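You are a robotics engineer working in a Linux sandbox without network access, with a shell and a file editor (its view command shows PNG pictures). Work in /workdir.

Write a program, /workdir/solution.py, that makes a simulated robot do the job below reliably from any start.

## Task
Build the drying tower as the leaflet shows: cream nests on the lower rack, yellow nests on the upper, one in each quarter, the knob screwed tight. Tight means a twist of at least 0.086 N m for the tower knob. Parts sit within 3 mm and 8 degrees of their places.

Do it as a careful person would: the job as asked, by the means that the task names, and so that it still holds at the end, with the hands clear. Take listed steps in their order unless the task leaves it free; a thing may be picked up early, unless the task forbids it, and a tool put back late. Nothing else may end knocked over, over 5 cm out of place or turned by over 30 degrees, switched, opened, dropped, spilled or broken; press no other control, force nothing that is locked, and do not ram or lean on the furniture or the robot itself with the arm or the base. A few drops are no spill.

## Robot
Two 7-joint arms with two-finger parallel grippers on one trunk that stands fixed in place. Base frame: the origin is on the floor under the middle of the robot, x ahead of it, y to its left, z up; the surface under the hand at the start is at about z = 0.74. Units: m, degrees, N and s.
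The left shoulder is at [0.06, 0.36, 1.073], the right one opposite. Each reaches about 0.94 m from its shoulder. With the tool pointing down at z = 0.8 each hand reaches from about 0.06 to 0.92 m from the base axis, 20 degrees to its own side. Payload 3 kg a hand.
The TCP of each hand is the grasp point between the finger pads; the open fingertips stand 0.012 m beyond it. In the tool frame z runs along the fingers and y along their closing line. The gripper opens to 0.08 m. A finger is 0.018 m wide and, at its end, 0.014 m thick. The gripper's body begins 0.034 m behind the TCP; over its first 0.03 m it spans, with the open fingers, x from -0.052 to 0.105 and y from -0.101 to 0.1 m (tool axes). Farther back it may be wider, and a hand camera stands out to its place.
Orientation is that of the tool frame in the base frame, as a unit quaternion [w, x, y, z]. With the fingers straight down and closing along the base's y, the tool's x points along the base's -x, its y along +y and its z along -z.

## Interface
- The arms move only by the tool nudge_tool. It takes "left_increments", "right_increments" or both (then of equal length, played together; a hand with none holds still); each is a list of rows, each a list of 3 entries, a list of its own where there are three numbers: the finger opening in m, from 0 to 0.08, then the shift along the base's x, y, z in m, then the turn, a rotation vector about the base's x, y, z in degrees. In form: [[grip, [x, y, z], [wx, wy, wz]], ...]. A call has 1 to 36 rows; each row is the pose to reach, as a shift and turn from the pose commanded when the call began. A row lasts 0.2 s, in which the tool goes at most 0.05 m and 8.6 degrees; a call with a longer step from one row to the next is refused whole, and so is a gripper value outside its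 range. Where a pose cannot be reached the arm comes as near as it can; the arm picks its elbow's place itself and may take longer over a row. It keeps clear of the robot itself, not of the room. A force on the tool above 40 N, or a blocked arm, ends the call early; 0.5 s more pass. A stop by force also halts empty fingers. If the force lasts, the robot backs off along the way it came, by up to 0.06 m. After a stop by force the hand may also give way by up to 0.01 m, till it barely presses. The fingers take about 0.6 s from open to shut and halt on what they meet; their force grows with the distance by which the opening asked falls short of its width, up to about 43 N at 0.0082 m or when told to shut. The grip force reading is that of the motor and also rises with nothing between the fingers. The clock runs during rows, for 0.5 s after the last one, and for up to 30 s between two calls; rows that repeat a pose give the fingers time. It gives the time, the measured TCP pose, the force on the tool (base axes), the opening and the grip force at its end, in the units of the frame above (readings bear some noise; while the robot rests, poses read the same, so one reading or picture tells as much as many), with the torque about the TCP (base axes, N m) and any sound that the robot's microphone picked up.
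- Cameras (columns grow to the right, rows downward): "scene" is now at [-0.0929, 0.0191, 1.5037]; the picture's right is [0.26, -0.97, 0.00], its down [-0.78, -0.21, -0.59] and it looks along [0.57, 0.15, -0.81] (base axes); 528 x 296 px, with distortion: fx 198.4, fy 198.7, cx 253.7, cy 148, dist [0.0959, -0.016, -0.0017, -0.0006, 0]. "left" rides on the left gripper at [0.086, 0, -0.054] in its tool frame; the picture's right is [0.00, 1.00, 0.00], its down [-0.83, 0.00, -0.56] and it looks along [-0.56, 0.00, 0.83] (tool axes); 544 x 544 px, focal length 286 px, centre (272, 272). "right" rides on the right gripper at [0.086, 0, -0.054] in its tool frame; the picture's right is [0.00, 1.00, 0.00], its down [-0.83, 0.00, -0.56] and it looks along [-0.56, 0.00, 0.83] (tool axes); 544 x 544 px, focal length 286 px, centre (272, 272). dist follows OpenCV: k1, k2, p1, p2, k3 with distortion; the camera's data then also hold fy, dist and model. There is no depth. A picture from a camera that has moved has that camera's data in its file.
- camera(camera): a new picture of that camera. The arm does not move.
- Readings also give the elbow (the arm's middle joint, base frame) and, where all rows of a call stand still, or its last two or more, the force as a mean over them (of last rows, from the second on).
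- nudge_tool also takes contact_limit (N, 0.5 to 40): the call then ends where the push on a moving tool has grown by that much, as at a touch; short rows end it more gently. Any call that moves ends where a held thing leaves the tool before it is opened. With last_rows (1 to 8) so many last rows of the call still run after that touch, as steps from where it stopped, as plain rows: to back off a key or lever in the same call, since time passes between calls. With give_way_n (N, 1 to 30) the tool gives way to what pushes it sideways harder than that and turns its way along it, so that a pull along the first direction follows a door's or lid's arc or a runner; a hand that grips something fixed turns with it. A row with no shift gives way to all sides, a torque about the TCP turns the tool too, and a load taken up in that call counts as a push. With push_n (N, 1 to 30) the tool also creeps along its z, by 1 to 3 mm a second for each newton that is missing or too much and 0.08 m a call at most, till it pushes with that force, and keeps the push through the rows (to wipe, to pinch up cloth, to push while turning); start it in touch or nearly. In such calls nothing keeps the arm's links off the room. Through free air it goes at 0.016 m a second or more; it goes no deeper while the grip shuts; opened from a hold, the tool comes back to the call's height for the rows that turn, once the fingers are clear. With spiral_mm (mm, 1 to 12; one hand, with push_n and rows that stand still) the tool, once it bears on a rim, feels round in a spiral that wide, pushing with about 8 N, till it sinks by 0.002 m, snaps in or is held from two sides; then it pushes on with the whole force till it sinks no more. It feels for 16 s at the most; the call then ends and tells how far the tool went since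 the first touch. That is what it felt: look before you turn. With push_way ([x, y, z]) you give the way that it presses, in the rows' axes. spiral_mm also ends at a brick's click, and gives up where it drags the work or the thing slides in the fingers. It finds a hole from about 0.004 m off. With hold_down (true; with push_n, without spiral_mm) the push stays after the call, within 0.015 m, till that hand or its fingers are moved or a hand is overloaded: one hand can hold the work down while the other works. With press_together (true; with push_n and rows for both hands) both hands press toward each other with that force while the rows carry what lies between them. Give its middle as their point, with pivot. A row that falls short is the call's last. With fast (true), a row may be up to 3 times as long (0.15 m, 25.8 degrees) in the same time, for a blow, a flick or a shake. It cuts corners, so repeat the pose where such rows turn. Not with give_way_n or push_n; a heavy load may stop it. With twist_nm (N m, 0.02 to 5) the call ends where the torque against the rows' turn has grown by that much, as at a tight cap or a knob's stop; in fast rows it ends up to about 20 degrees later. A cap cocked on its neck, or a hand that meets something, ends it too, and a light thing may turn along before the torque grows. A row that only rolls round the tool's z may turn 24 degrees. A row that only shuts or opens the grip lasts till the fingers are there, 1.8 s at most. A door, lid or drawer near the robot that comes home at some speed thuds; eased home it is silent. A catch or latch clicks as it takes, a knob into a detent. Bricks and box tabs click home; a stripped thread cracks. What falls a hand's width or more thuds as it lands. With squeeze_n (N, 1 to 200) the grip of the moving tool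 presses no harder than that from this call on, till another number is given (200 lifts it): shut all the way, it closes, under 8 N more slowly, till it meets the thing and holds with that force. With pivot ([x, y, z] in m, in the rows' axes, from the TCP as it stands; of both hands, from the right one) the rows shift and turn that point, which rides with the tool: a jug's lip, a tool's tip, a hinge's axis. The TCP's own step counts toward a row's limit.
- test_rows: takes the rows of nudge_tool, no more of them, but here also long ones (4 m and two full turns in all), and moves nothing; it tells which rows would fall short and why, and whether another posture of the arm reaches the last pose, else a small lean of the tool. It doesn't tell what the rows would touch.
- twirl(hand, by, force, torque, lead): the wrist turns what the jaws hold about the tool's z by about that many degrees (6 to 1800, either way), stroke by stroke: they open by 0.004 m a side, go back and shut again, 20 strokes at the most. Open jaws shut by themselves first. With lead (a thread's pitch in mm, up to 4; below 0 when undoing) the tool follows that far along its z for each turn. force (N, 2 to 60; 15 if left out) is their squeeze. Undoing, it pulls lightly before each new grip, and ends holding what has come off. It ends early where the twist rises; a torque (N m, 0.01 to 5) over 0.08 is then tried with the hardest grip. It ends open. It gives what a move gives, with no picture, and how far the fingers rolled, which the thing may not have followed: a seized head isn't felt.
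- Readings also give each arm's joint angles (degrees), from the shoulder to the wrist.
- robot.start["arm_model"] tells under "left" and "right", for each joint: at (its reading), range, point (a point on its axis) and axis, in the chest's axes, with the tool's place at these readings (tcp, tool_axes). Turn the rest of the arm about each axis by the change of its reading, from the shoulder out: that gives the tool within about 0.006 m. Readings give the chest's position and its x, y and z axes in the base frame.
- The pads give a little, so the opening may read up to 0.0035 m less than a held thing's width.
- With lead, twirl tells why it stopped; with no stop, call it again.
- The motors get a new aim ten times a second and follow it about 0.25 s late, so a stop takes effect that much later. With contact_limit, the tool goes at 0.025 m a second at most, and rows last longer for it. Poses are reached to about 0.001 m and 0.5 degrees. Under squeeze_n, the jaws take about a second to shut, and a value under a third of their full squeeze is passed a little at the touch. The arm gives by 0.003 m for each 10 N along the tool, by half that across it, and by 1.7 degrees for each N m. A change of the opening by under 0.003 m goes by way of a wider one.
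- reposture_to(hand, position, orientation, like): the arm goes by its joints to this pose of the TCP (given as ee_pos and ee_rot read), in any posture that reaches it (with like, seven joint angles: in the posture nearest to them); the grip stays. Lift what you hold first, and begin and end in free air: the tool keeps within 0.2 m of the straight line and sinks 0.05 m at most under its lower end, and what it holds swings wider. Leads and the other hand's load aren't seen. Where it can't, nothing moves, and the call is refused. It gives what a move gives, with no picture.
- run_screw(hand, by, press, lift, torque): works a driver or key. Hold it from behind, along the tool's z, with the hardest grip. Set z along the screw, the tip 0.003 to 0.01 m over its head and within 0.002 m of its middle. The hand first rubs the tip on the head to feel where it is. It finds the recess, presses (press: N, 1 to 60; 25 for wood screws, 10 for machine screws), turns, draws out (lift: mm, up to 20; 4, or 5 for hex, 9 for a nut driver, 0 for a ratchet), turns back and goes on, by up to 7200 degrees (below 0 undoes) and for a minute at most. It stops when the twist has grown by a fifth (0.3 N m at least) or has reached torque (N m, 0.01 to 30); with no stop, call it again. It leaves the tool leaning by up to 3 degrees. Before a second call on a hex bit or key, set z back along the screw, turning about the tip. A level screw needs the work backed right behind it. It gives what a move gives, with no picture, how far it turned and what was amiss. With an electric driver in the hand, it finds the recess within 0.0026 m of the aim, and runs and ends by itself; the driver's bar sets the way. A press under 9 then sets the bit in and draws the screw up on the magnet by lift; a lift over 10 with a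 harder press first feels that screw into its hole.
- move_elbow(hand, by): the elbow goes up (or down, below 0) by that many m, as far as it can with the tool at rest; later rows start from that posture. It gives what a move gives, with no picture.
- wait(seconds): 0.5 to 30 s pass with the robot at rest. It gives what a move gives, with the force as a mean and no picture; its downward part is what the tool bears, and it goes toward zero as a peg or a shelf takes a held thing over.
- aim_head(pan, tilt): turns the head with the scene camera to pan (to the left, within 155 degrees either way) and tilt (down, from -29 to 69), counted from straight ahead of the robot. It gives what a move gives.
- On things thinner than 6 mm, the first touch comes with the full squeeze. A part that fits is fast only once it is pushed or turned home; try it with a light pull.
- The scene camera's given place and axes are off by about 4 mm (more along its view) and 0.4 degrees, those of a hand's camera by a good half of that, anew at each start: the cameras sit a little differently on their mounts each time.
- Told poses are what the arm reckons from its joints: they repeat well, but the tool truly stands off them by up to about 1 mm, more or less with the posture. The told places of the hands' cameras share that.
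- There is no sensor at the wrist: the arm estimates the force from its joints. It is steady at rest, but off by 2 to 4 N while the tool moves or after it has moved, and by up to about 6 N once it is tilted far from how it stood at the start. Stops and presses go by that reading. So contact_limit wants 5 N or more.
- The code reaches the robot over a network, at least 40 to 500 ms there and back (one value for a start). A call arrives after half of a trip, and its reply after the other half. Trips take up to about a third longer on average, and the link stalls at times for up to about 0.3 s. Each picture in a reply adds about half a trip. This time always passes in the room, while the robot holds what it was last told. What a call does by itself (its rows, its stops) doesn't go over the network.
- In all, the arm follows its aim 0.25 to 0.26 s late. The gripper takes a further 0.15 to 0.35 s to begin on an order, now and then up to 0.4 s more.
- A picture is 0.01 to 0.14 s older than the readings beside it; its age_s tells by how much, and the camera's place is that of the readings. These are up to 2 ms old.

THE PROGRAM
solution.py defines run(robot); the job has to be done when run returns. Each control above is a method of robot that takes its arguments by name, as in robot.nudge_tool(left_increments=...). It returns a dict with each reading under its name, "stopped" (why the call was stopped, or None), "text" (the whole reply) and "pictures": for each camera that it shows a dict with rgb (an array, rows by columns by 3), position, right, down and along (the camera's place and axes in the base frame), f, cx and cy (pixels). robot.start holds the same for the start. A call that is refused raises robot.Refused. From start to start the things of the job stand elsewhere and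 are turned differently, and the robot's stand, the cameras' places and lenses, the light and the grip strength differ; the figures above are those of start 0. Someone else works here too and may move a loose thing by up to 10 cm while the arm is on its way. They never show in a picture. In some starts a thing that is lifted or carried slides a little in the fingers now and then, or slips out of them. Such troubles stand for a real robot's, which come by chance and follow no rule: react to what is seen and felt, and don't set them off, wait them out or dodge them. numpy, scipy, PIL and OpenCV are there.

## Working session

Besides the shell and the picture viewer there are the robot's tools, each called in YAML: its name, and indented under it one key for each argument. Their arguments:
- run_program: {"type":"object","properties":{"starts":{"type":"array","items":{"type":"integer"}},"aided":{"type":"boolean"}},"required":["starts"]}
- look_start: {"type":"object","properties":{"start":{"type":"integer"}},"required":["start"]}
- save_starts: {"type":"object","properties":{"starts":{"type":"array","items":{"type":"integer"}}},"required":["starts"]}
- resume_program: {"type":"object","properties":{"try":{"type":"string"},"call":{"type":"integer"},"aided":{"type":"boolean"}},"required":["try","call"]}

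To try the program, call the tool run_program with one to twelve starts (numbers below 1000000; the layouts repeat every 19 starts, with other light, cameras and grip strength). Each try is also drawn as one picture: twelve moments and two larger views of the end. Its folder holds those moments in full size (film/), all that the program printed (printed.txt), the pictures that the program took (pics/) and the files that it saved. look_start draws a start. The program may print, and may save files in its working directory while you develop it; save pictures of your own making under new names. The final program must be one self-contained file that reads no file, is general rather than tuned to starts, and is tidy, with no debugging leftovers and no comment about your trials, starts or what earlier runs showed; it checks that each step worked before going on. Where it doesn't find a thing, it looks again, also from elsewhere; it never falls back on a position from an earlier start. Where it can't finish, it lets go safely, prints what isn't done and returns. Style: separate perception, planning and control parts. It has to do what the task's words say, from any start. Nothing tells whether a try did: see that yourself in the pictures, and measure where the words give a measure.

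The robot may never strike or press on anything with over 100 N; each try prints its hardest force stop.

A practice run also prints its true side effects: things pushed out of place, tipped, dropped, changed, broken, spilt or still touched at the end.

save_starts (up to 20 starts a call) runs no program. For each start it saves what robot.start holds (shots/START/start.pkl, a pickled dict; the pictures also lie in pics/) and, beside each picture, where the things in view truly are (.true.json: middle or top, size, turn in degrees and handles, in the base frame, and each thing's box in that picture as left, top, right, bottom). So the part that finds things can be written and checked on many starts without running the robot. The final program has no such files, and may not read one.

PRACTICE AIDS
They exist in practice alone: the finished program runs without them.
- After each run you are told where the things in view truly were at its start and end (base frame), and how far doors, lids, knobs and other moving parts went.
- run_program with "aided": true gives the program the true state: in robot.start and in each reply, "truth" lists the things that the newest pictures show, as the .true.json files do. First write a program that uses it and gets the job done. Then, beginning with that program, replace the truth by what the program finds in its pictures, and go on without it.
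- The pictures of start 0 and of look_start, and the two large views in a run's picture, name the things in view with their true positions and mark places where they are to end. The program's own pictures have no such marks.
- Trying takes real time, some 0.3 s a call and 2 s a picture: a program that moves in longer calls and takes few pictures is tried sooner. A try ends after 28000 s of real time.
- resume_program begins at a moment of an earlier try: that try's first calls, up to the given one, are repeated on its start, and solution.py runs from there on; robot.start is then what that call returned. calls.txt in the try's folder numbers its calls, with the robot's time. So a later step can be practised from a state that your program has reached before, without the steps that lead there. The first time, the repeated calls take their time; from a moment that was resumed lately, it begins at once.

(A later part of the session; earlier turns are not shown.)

View /tmp/scenes0.png

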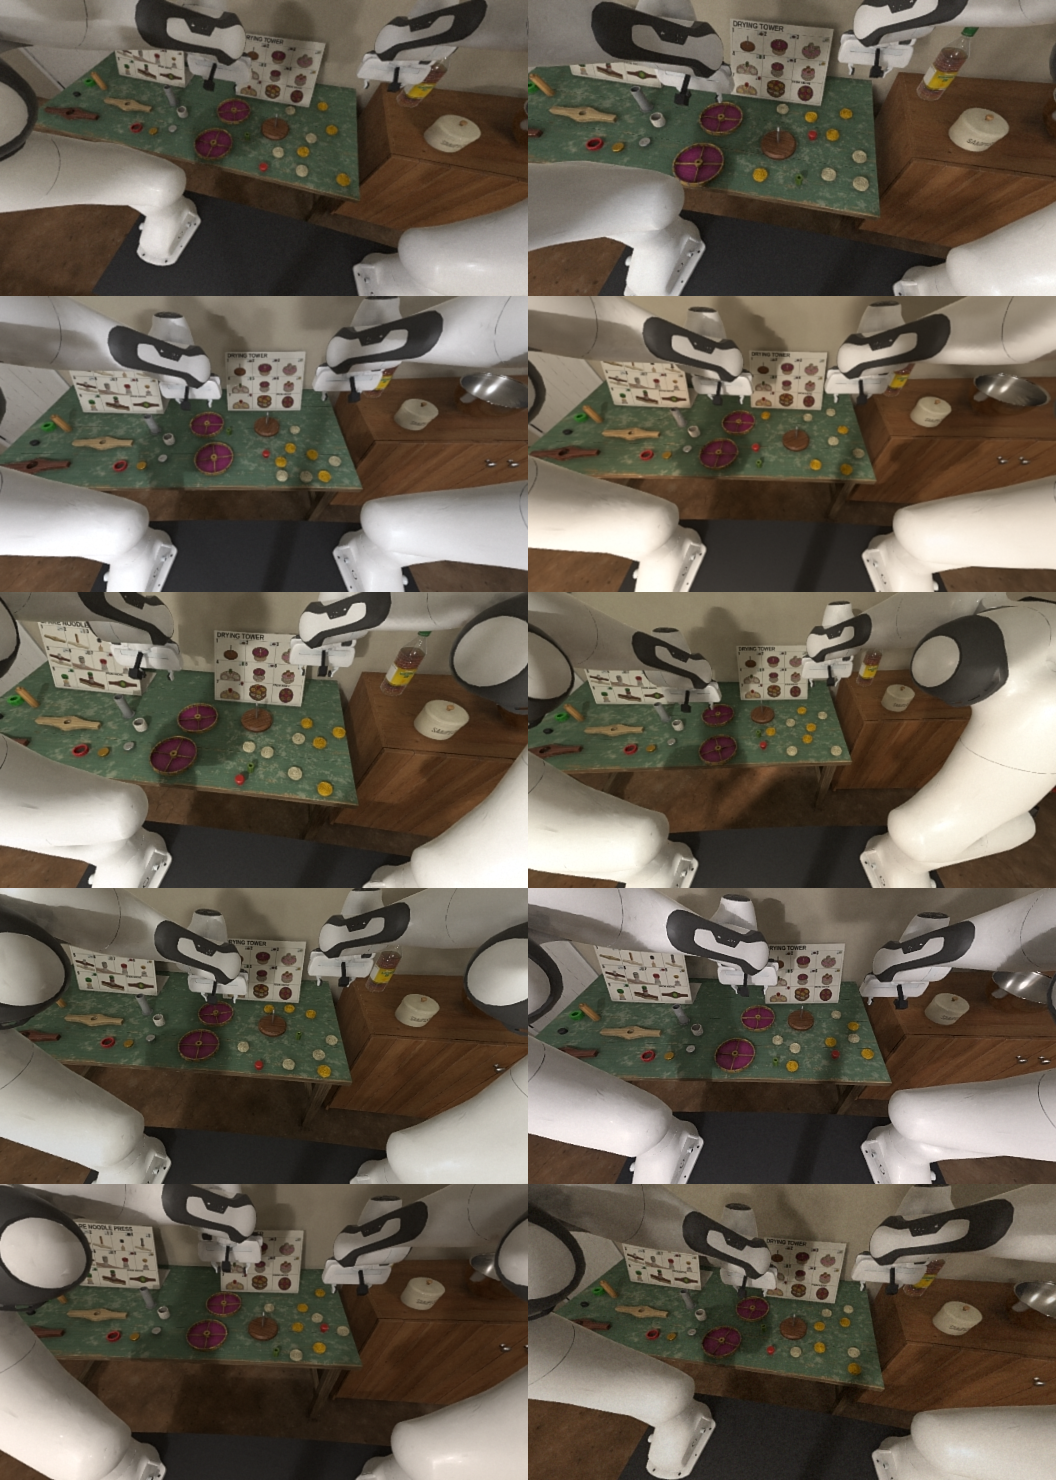

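View /tmp/scenes1.png

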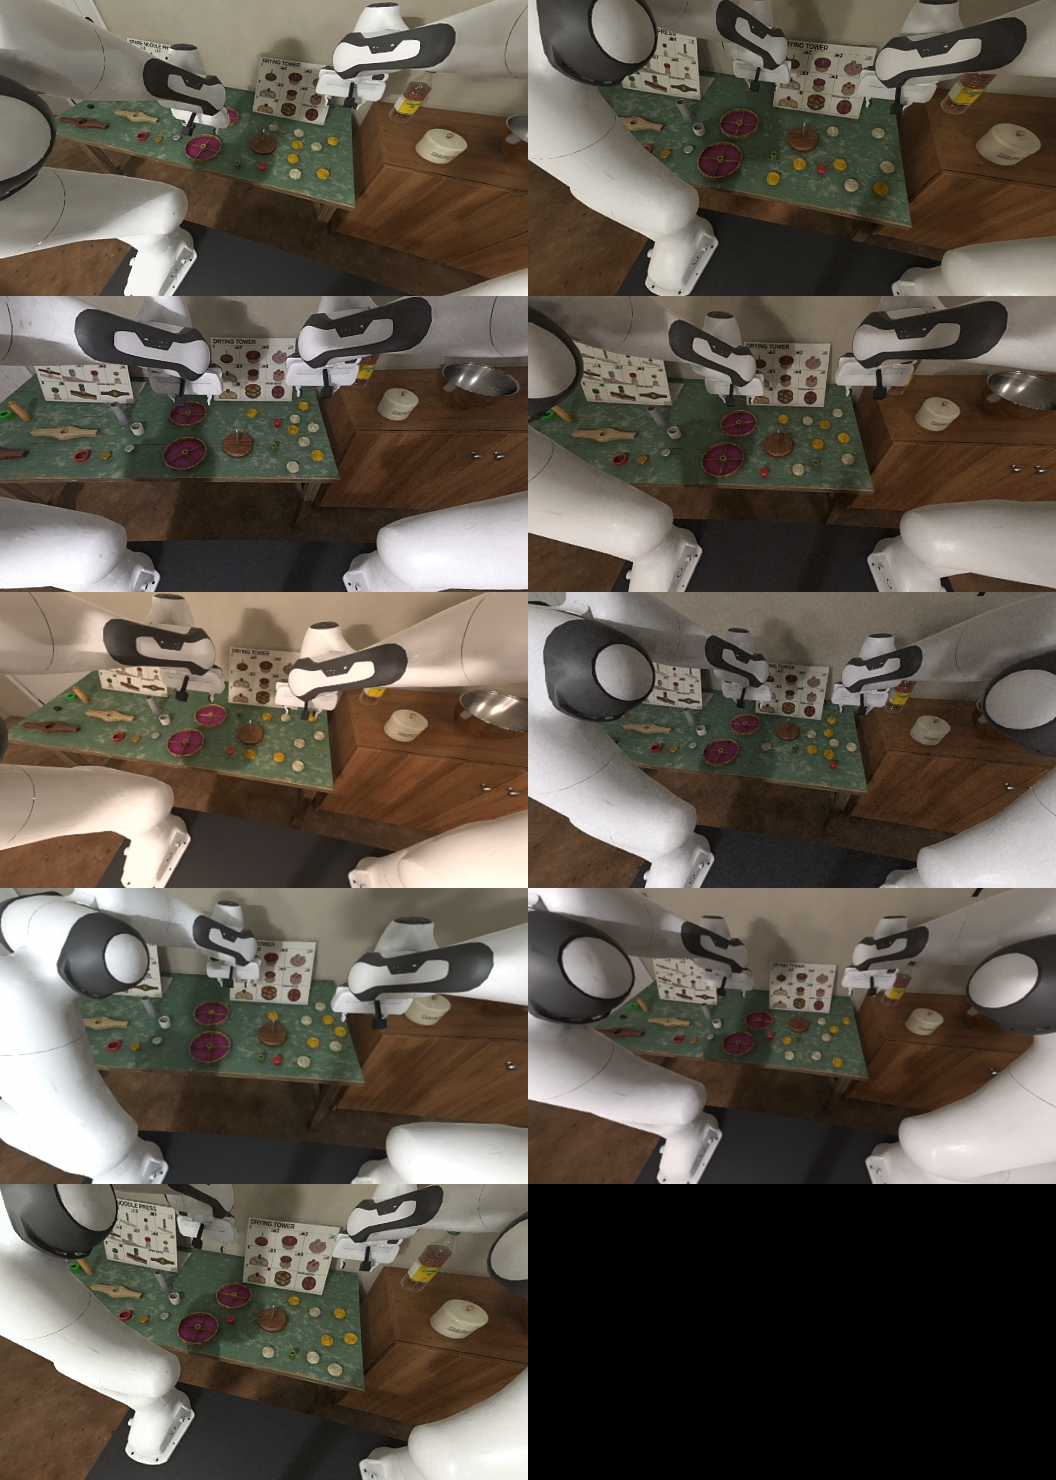

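```bash
cd /workdir; cat > /tmp/a.py <<'E'
import json,pickle,numpy as np,cv2
im=np.full((4*400,5*400,3),255,np.uint8)
for s in range(19):
    T={}
    for c in ('scene','left','right'):
        for x in json.load(open(f'shots/{s}/pics/000_{c}.true.json'))['things']:
            T[(x['name'],tuple(x['centre']))]=x
    ox,oy=(s%5)*400,(s//5)*400
    P=lambda p:(int(ox+220-p[1]*300),int(oy+390-p[0]*300))
    cv2.rectangle(im,(ox,oy),(ox+399,oy+399),(0,0,0))
    cv2.putText(im,str(s),(ox+5,oy+20),0,.7,(0,0,0),2)
    for y in(.36,-.36): cv2.circle(im,P((.06,y)),4,(0,0,0),-1)
    o=[]
    for x in T.values():
        n=x['name']
        col={'tower foot':(0,60,120),'pink mesh rack':(200,0,200),'cream steamed nest':(170,190,190),'yellow steamed nest':(0,200,255),'bamboo spacer':(0,160,0),'tower knob':(0,0,255)}.get(n,(120,120,120))
        if n=='leaflet':
            c=x['centre'];cv2.rectangle(im,P((c[0]-.096,c[1]-.21)),P((c[0]+.096,c[1]+.21)),col);o.append((n,c,x['yaw']))
        else: cv2.circle(im,P(x['centre']),int(x['size'][0]*150),col,-1 if col[0]!=120 else 1)
        if n in('tower foot','pink mesh rack','bamboo spacer','tower knob'):o.append((n[:7],x['centre'][:2],x['yaw']))
    print(s,o, set(tuple(x['size']) for x in T.values() if 'nest' in x['name']))
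cv2.imwrite('/tmp/lay.png',im)
E
python3 /tmp/a.py
```

```text
0 [('tower f', [0.574, 0.09], -101.0), ('pink me', [0.408, 0.353], -90.0), ('pink me', [0.642, 0.33], -68.0), ('bamboo ', [0.485, 0.209], 74.0), ('tower k', [0.335, 0.094], -47.0)] {(0.051, 0.051, 0.016)}
1 [('tower f', [0.474, 0.124], -100.0), ('pink me', [0.335, 0.395], 100.0), ('pink me', [0.569, 0.389], -86.0), ('bamboo ', [0.328, 0.024], -100.0), ('tower k', [0.535, -0.002], -150.0)] {(0.051, 0.051, 0.016)}
2 [('tower f', [0.652, -0.061], 154.0), ('pink me', [0.444, 0.195], -79.0), ('pink me', [0.668, 0.262], 1.0), ('bamboo ', [0.606, 0.139], 178.0), ('tower k', [0.461, -0.051], -55.0)] {(0.051, 0.051, 0.016)}
3 [('tower f', [0.567, -0.051], -59.0), ('pink me', [0.47, 0.324], -91.0), ('pink me', [0.688, 0.266], -92.0), ('bamboo ', [0.408, 0.123], 31.0), ('tower k', [0.502, 0.148], -6.0)] {(0.051, 0.051, 0.016)}
4 [('tower f', [0.652, 0.088], -60.0), ('pink me', [0.421, 0.39], -95.0), ('pink me', [0.633, 0.355], -72.0), ('bamboo ', [0.392, 0.08], 79.0), ('tower k', [0.334, 0.112], 107.0), ('leaflet', [0.869, 0.1, 0.873], -90.0)] {(0.051, 0.051, 0.016)}
5 [('tower f', [0.789, 0.085], 158.0), ('pink me', [0.538, 0.293], 111.0), ('pink me', [0.792, 0.34], -80.0), ('bamboo ', [0.628, 0.1], 155.0), ('tower k', [0.545, 0.072], -90.0)] {(0.051, 0.051, 0.016)}
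6 [('tower f', [0.679, -0.023], 88.0), ('pink me', [0.525, 0.304], -84.0), ('pink me', [0.738, 0.271], -73.0), ('bamboo ', [0.615, -0.147], -177.0), ('tower k', [0.43, 0.025], -27.0)] {(0.051, 0.051, 0.016)}
7 [('tower f', [0.642, -0.087], 98.0), ('pink me', [0.416, 0.223], -93.0), ('pink me', [0.653, 0.142], -90.0), ('bamboo ', [0.376, 0.036], -107.0), ('tower k', [0.421, -0.234], -95.0)] {(0.051, 0.051, 0.016)}
8 [('tower f', [0.63, 0.0], -112.0), ('pink me', [0.58, 0.251], -86.0), ('pink me', [0.793, 0.205], 5.0), ('bamboo ', [0.488, -0.057], 37.0), ('tower k', [0.636, -0.276], -138.0)] {(0.051, 0.051, 0.016)}
9 [('tower f', [0.548, 0.047], -95.0), ('pink me', [0.414, 0.372], -12.0), ('pink me', [0.652, 0.284], -91.0), ('bamboo ', [0.518, 0.194], 167.0), ('tower k', [0.391, 0.133], 37.0)] {(0.051, 0.051, 0.016)}
10 [('tower f', [0.628, 0.185], -12.0), ('pink me', [0.518, 0.468], -94.0), ('pink me', [0.772, 0.464], -81.0), ('bamboo ', [0.457, 0.263], -104.0), ('tower k', [0.475, 0.15], 3.0)] {(0.051, 0.051, 0.016)}
11 [('tower f', [0.55, 0.063], -76.0), ('pink me', [0.369, 0.381], 4.0), ('pink me', [0.584, 0.37], 3.0), ('bamboo ', [0.427, 0.166], 65.0), ('tower k', [0.398, -0.033], -132.0), ('leaflet', [0.828, 0.033, 0.873], -91.0)] {(0.051, 0.051, 0.016)}
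12 [('tower f', [0.569, 0.068], 92.0), ('pink me', [0.519, 0.291], 39.0), ('pink me', [0.771, 0.327], 87.0), ('bamboo ', [0.548, -0.091], 51.0), ('tower k', [0.698, -0.117], 150.0)] {(0.051, 0.051, 0.016)}
13 [('tower f', [0.51, 0.04], 175.0), ('pink me', [0.417, 0.278], -88.0), ('pink me', [0.635, 0.246], -72.0), ('bamboo ', [0.404, -0.123], 63.0), ('tower k', [0.351, 0.092], 73.0), ('leaflet', [0.882, 0.019, 0.873], -90.0)] {(0.051, 0.051, 0.016)}
14 [('tower f', [0.592, 0.154], -85.0), ('pink me', [0.477, 0.462], -85.0), ('pink me', [0.692, 0.405], -86.0), ('bamboo ', [0.726, 0.246], 152.0), ('tower k', [0.454, 0.227], 23.0)] {(0.051, 0.051, 0.016)}
15 [('tower f', [0.726, 0.096], 170.0), ('pink me', [0.524, 0.42], -94.0), ('pink me', [0.753, 0.356], -88.0), ('bamboo ', [0.585, 0.046], 173.0), ('tower k', [0.513, -0.152], -126.0)] {(0.051, 0.051, 0.016)}
16 [('tower f', [0.618, -0.036], -97.0), ('pink me', [0.523, 0.24], 96.0), ('pink me', [0.742, 0.277], -1.0), ('bamboo ', [0.469, 0.01], 126.0), ('tower k', [0.462, -0.057], 162.0), ('leaflet', [0.956, -0.012, 0.873], -91.0)] {(0.051, 0.051, 0.016)}
17 [('tower f', [0.727, 0.018], 31.0), ('pink me', [0.517, 0.352], -85.0), ('pink me', [0.727, 0.28], -86.0), ('bamboo ', [0.588, 0.017], 152.0), ('tower k', [0.59, 0.177], 131.0)] {(0.051, 0.051, 0.016)}
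18 [('tower f', [0.544, 0.092], -64.0), ('pink me', [0.415, 0.405], -89.0), ('pink me', [0.653, 0.312], 85.0), ('bamboo ', [0.375, -0.024], -114.0), ('tower k', [0.487, 0.276], -97.0), ('leaflet', [0.869, 0.091, 0.873], -90.0)] {(0.051, 0.051, 0.016)}
```

View /tmp/lay.png

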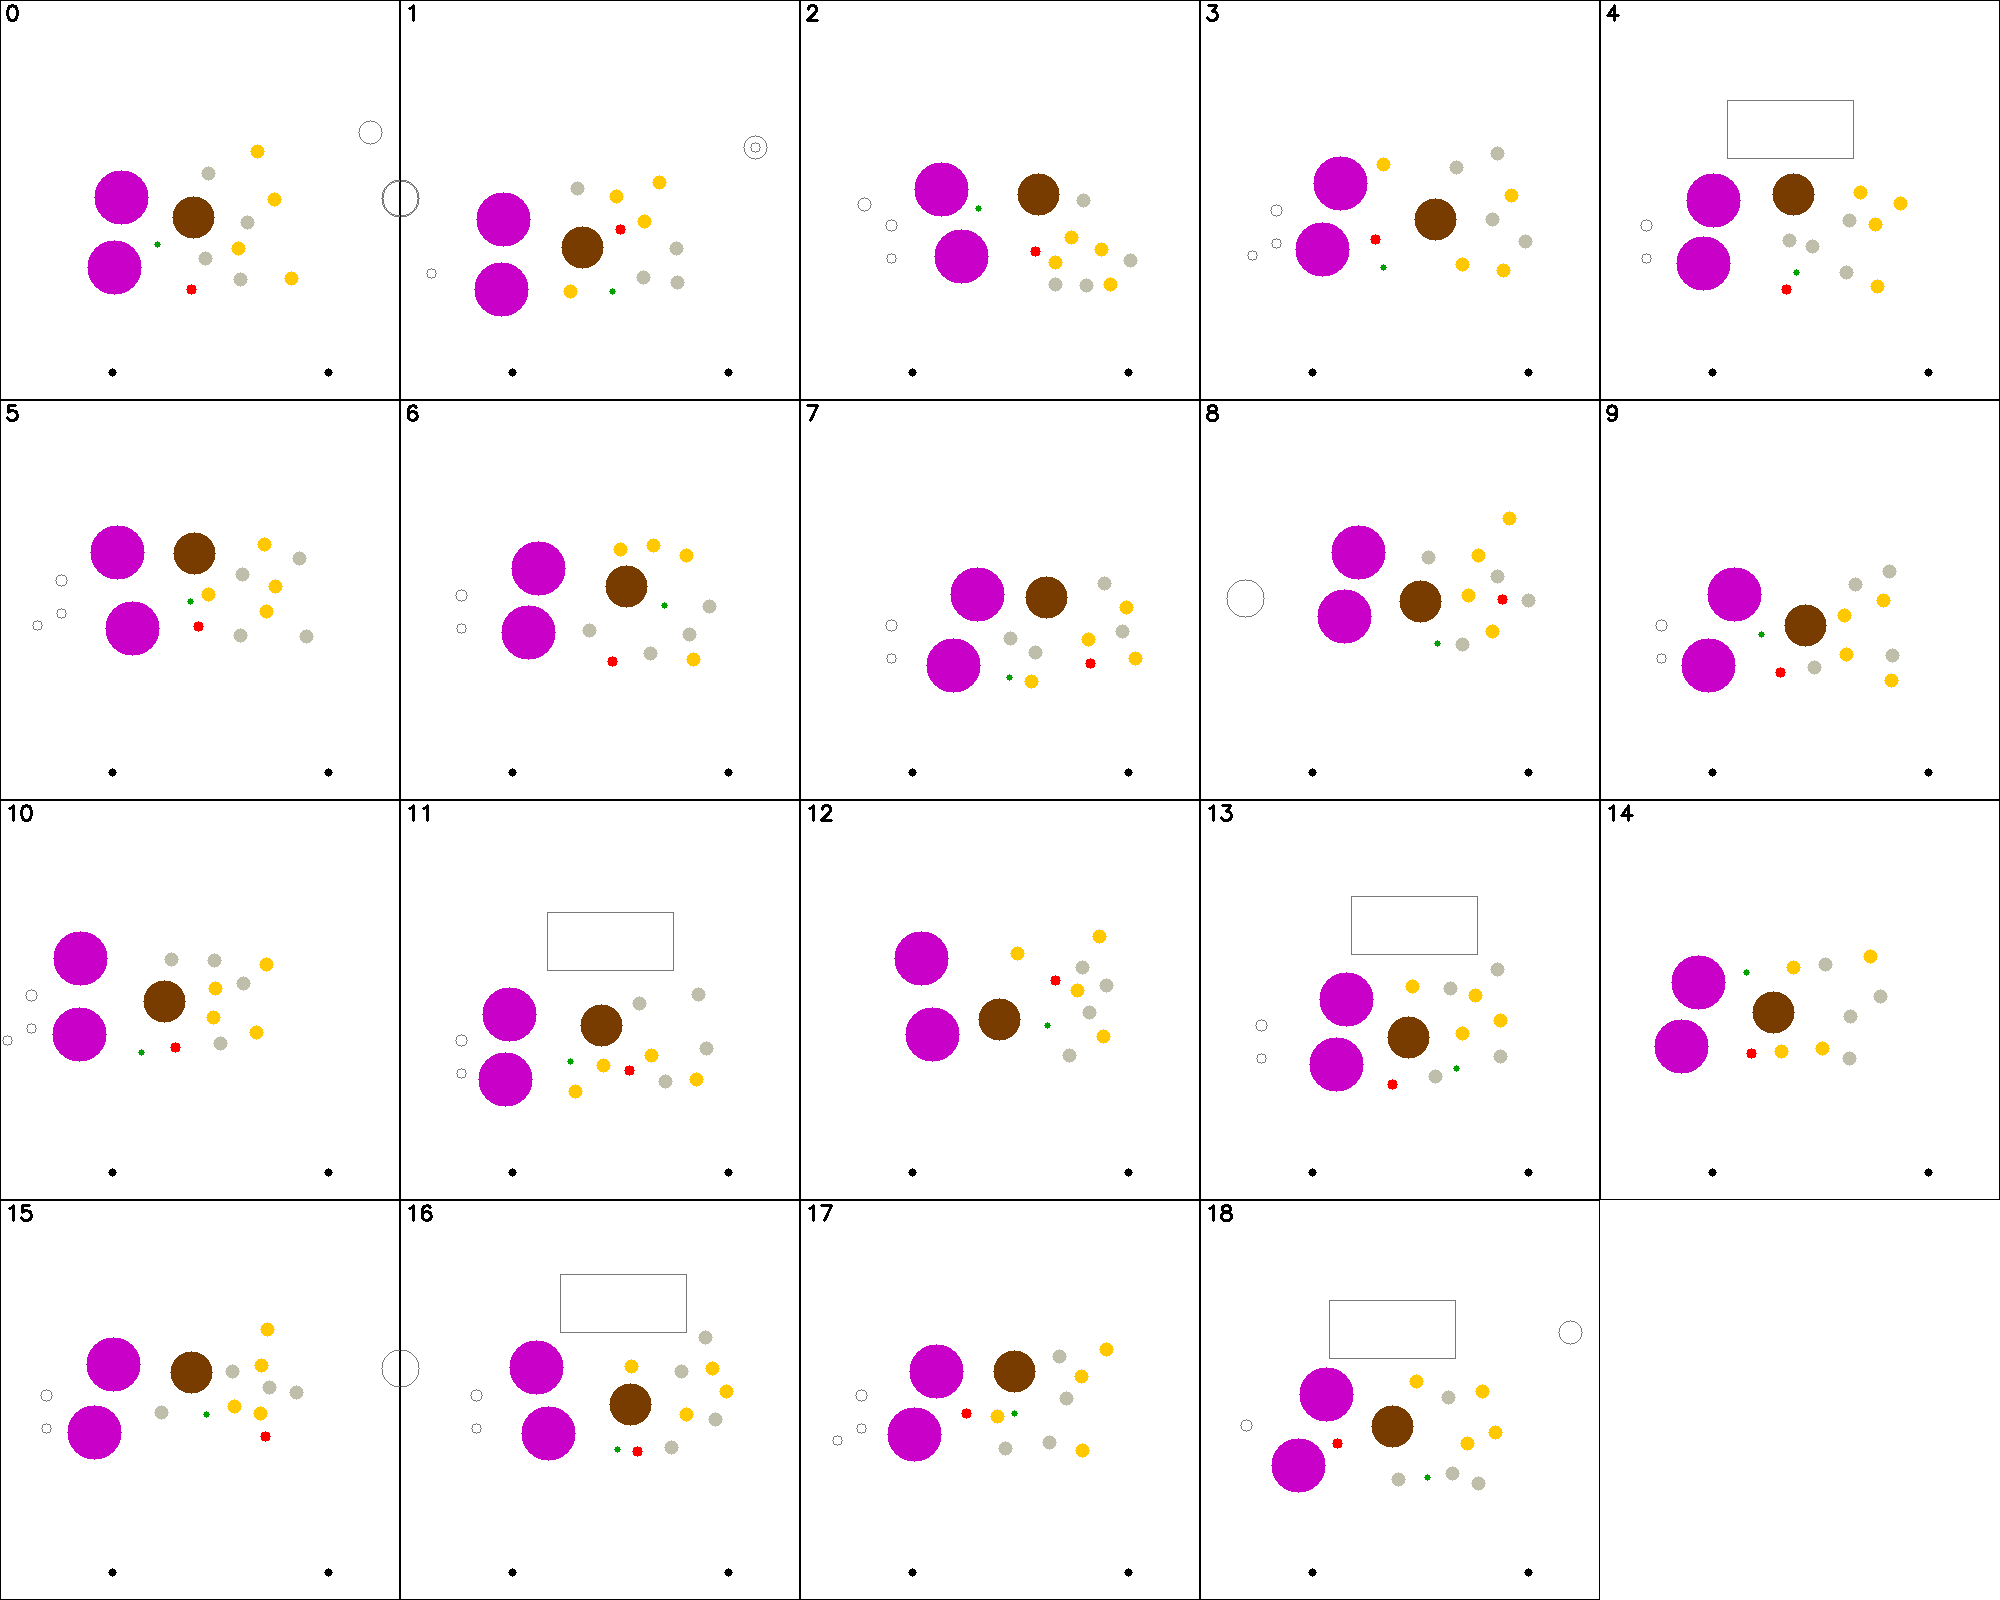

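```bash
mkdir -p /workdir/dev; cd /workdir; cat > dev/base.py <<'E'
import numpy as np, cv2, pickle
from scipy.spatial.transform import Rotation as Rot

DOWN = Rot.from_quat([0, 1, 0, 0])
def quat(q): return Rot.from_quat([q[1], q[2], q[3], q[0]])
def ori(yaw=0, pitch=0, roll=0):
    return Rot.from_euler('z', yaw, degrees=True) * Rot.from_euler('y', -pitch, degrees=True) * Rot.from_euler('x', roll, degrees=True) * DOWN

class Arm:
    def __init__(s, robot, hand):
        s.r, s.h = robot, hand
        s.last = robot.start
        s.p = np.array(s.last[hand + '_ee_pos']); s.R = quat(s.last[hand + '_ee_rot']); s.g = min(0.08, s.last[hand + '_grip_width'])
    def go(s, p=None, R=None, g=None, step=0.045, ang=8, hold=0, **kw):
        p = s.p if p is None else np.array(p, float); R = s.R if R is None else R; g = s.g if g is None else g
        d = p - s.p; w = (R * s.R.inv()).as_rotvec(degrees=True)
        n = max(1, int(np.ceil(max(np.linalg.norm(d) / step, np.linalg.norm(w) / ang))))
        rows = [[g, list(d * (i + 1) / n), list(w * (i + 1) / n)] for i in range(n)]
        rows += [rows[-1]] * hold
        s.last = s.r.nudge_tool(**{s.h + '_increments': rows}, **kw)
        s.g = g
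        if s.last['stopped']:
            print('STOP', s.last['stopped'])
            s.p = np.array(s.last[s.h + '_ee_pos']); s.R = quat(s.last[s.h + '_ee_rot'])
        else: s.p, s.R = p, R
        return s.last
    def look_at(s, target, dist, yaw, elev):
        R = ori(yaw, 90 - 34 - elev)
        al = R.apply([-.56, 0, .83])
        cam = np.array(target) - al * dist
        return s.go(cam - R.apply([.086, 0, -.054]), R)
E
cat dev/base.py > solution.py; cat >> solution.py <<'E'
def run(robot):
    L, R = Arm(robot, 'left'), Arm(robot, 'right')
    def pic(a, n):
        r = robot.camera(camera=a.h)
        p = r['pictures'][a.h]
        pickle.dump(p, open(n + '.pkl', 'wb'))
        cv2.imwrite(n + '.png', p['rgb'][..., ::-1])
    r = L.look_at([.84, .09, .87], .33, 0, 25); print(r['text']); print(r.keys(), r['pictures'].keys()); pic(L, 'leaf')
    L.look_at([.85, .20, .93], .22, 0, 25); pic(L, 'leaf1')
    L.look_at([.85, .0, .93], .22, 0, 25); pic(L, 'leaf2')
    L.look_at([.81, .0, .81], .22, 0, 35); pic(L, 'leaf3')
    L.look_at([.81, .2, .81], .22, 0, 35); pic(L, 'leaf4')
    L.go([.5, .2, 1.0], ori())
    L.look_at([.574, .09, .82], .17, 0, 56); pic(L, 'foot1')
    L.look_at([.574, .09, .81], .2, -40, 30); pic(L, 'foot2')
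    L.go([.5, .2, 1.0], ori())
    L.look_at([.408, .353, .75], .16, 0, 56); pic(L, 'rack1')
    L.look_at([.408, .353, .75], .2, 0, 90); pic(L, 'rack2')
    L.look_at([.485, .209, .757], .15, 0, 56); pic(L, 'spacer')
    L.look_at([.335, .094, .757], .15, 0, 56); pic(L, 'knob')
    L.look_at([.335, .094, .757], .2, -60, 30); pic(L, 'knob2')
    R.look_at([.636, -.181, .75], .15, 0, 56); pic(R, 'nest')
E
```

```text
(no output)
```

run_program:
  starts: [0]

```text
start 0: the program ran to its end; ended at 28 s after 28 calls; force stops 0; side effects: none; picture: runs/002_start0/film.png
truly, at the start (base frame, m): tower foot middle [0.574, 0.09, 0.796], turned -101.0 degrees; pink mesh rack middle [0.408, 0.353, 0.75], turned -90.0 degrees; cream steamed nest middle [0.369, -0.069, 0.748], turned 12.0 degrees; cream steamed nest middle [0.559, -0.09, 0.748], turned 50.0 degrees; cream steamed nest middle [0.437, 0.047, 0.748], turned -3.0 degrees; cream steamed nest middle [0.722, 0.038, 0.748], turned -102.0 degrees; pink mesh rack middle [0.642, 0.33, 0.75], turned -68.0 degrees; yellow steamed nest middle [0.471, -0.063, 0.748], turned -176.0 degrees; yellow steamed nest middle [0.371, -0.237, 0.748], turned 54.0 degrees; yellow steamed nest middle [0.636, -0.181, 0.748], turned -101.0 degrees; yellow steamed nest middle [0.795, -0.126, 0.748], turned 15.0 degrees; bamboo spacer middle [0.485, 0.209, 0.757], turned 74.0 degrees; tower knob middle [0.335, 0.094, 0.757], turned -47.0 degrees; sunflower oil bottle middle [0.858, -0.5, 0.936], turned -80.0 degrees; lid middle [0.638, -0.6, 0.888], turned -90.0 degrees; sample tin middle [0.638, -0.6, 0.84], turned -90.0 degrees
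truly, at the end (base frame, m): tower foot middle [0.574, 0.09, 0.796], turned -101.0 degrees; pink mesh rack middle [0.408, 0.353, 0.75], turned -90.0 degrees; cream steamed nest middle [0.369, -0.069, 0.748], turned 12.0 degrees; cream steamed nest middle [0.559, -0.09, 0.748], turned 50.0 degrees; cream steamed nest middle [0.437, 0.047, 0.748], turned -3.0 degrees; cream steamed nest middle [0.722, 0.038, 0.748], turned -102.0 degrees; pink mesh rack middle [0.642, 0.33, 0.75], turned -68.0 degrees; yellow steamed nest middle [0.471, -0.063, 0.748], turned -176.0 degrees; yellow steamed nest middle [0.371, -0.237, 0.748], turned 54.0 degrees; yellow steamed nest middle [0.636, -0.181, 0.748], turned -101.0 degrees; yellow steamed nest middle [0.795, -0.126, 0.748], turned 15.0 degrees; bamboo spacer middle [0.485, 0.209, 0.757], turned 74.0 degrees; tower knob middle [0.335, 0.094, 0.757], turned -47.0 degrees; sunflower oil bottle middle [0.858, -0.5, 0.936], turned -80.0 degrees; leaflet middle [0.873, 0.154, 0.873], turned -90.0 degrees; sample tin middle [0.638, -0.6, 0.84], turned -90.0 degrees
time_s: 2.1
left_ee_pos: [0.642, 0.0898, 1.0077]
left_ee_rot: [0.266, 0.001, 0.964, 0.0]
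left_force: [-0.4, 0.1, -0.7]
left_moment: [-0.08, -0.04, 0.0]
left_grip_width: 0.0801
left_finger_force: 0.1
left_joint angles: [7.3, 11.9, 17.6, 122.1, -42.3, 23.3, 59.4]
left_elbow: [0.1981, 0.3169, 1.366]
right_ee_pos: [0.6414, -0.2708, 1.0118]
right_ee_rot: [0.0, 0.0, 1.0, 0.0]
right_force: [0.2, -0.9, 1.4]
right_moment: [0.19, -0.14, 0.07]
right_grip_width: 0.0801
right_finger_force: 0.1
right_joint angles: [5.3, 10.2, 3.6, 114.5, -0.8, 55.3, 9.3]
right_elbow: [0.196, -0.3421, 1.369]
left joints allow a turn about the tool's z of: [280.0, -60.0]
chest position: [0.0004, 0.0001, 1.0728]
chest axes: [[1.0, -0.0002, -0.0001], [0.0002, 1.0, 0.0001], [0.0001, -0.0001, 1.0]]
head pan, tilt: [15.0, 54.2]
dict_keys(['stopped', 'text', 'time_s', 'left_ee_pos', 'left_ee_rot', 'left_force', 'left_moment', 'left_grip_width', 'left_finger_force', 'left_joint angles', 'left_elbow', 'right_ee_pos', 'right_ee_rot', 'right_force', 'right_moment', 'right_grip_width', 'right_finger_force', 'right_joint angles', 'right_elbow', "left joints allow a turn about the tool's z of", 'chest position', 'chest axes', 'head pan, tilt', 'pictures']) dict_keys([])
```

```bash
cd /workdir/runs/002_start0; ls . pics film; cat calls.txt | head -10; cat > /workdir/dev/mont.py <<'E'
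import sys,cv2,numpy as np
out,cols,scale=sys.argv[1],int(sys.argv[2]),float(sys.argv[3])
ims=[]
for f in sys.argv[4:]:
    rot=f.endswith(':r'); f=f[:-2] if rot else f
    im=cv2.imread(f)
    if rot: im=im[::-1,::-1].copy()
    im=cv2.resize(im,None,fx=scale,fy=scale,interpolation=cv2.INTER_CUBIC if scale>1 else cv2.INTER_AREA)
    cv2.putText(im,'/'.join(f.split('/')[-3:]).replace('pics/',''),(3,14),0,.45,(0,255,255),1)
    ims.append(im)
H=max(i.shape[0] for i in ims);W=max(i.shape[1] for i in ims)
ims=[np.pad(i,((0,H-i.shape[0]),(0,W-i.shape[1]),(0,0))) for i in ims]
while len(ims)%cols: ims.append(ims[0]*0)
cv2.imwrite(out,np.vstack([np.hstack(ims[i:i+cols]) for i in range(0,len(ims),cols)]))
E
python3 /workdir/dev/mont.py /tmp/m1.png 2 1.6 leaf1.png:r leaf2.png:r leaf4.png:r leaf3.png:r;python3 /workdir/dev/mont.py /tmp/m2.png 3 1.2 leaf.png:r foot1.png:r foot2.png:r rack1.png:r rack2.png:r spacer.png:r knob.png:r knob2.png:r nest.png:r
```

```text
.:
calls.txt
film
film.png
foot1.pkl
foot1.png
foot2.pkl
foot2.png
knob.pkl
knob.png
knob2.pkl
knob2.png
leaf.pkl
leaf.png
leaf1.pkl
leaf1.png
leaf2.pkl
leaf2.png
leaf3.pkl
leaf3.png
leaf4.pkl
leaf4.png
nest.pkl
nest.png
pics
printed.txt
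rack1.pkl
rack1.png
rack2.pkl
rack2.png
solution.py
spacer.pkl
spacer.png

film:
00_0s.png
01_6s.png
02_6s.png
03_11s.png
04_11s.png
05_16s.png
06_16s.png
07_22s.png
08_22s.png
09_28s.png
10_28s.png
11_28s.png

pics:
000_left.json
000_left.png
000_right.json
000_right.png
000_scene.json
000_scene.png
002_left.json
002_left.png
004_left.json
004_left.png
007_left.json
007_left.png
009_left.json
009_left.png
011_left.json
011_left.png
015_left.json
015_left.png
017_left.json
017_left.png
021_left.json
021_left.png
023_left.json
023_left.png
026_left.json
026_left.png
028_left.json
028_left.png
030_left.json
030_left.png
033_right.json
033_right.png
1 2.1 s nudge_tool
2 2.2 s camera
3 3.9 s nudge_tool
4 4.0 s camera
5 5.6 s nudge_tool
6 5.7 s camera
7 6.9 s nudge_tool
8 7.0 s camera
9 8.6 s nudge_tool
10 8.6 s camera
```

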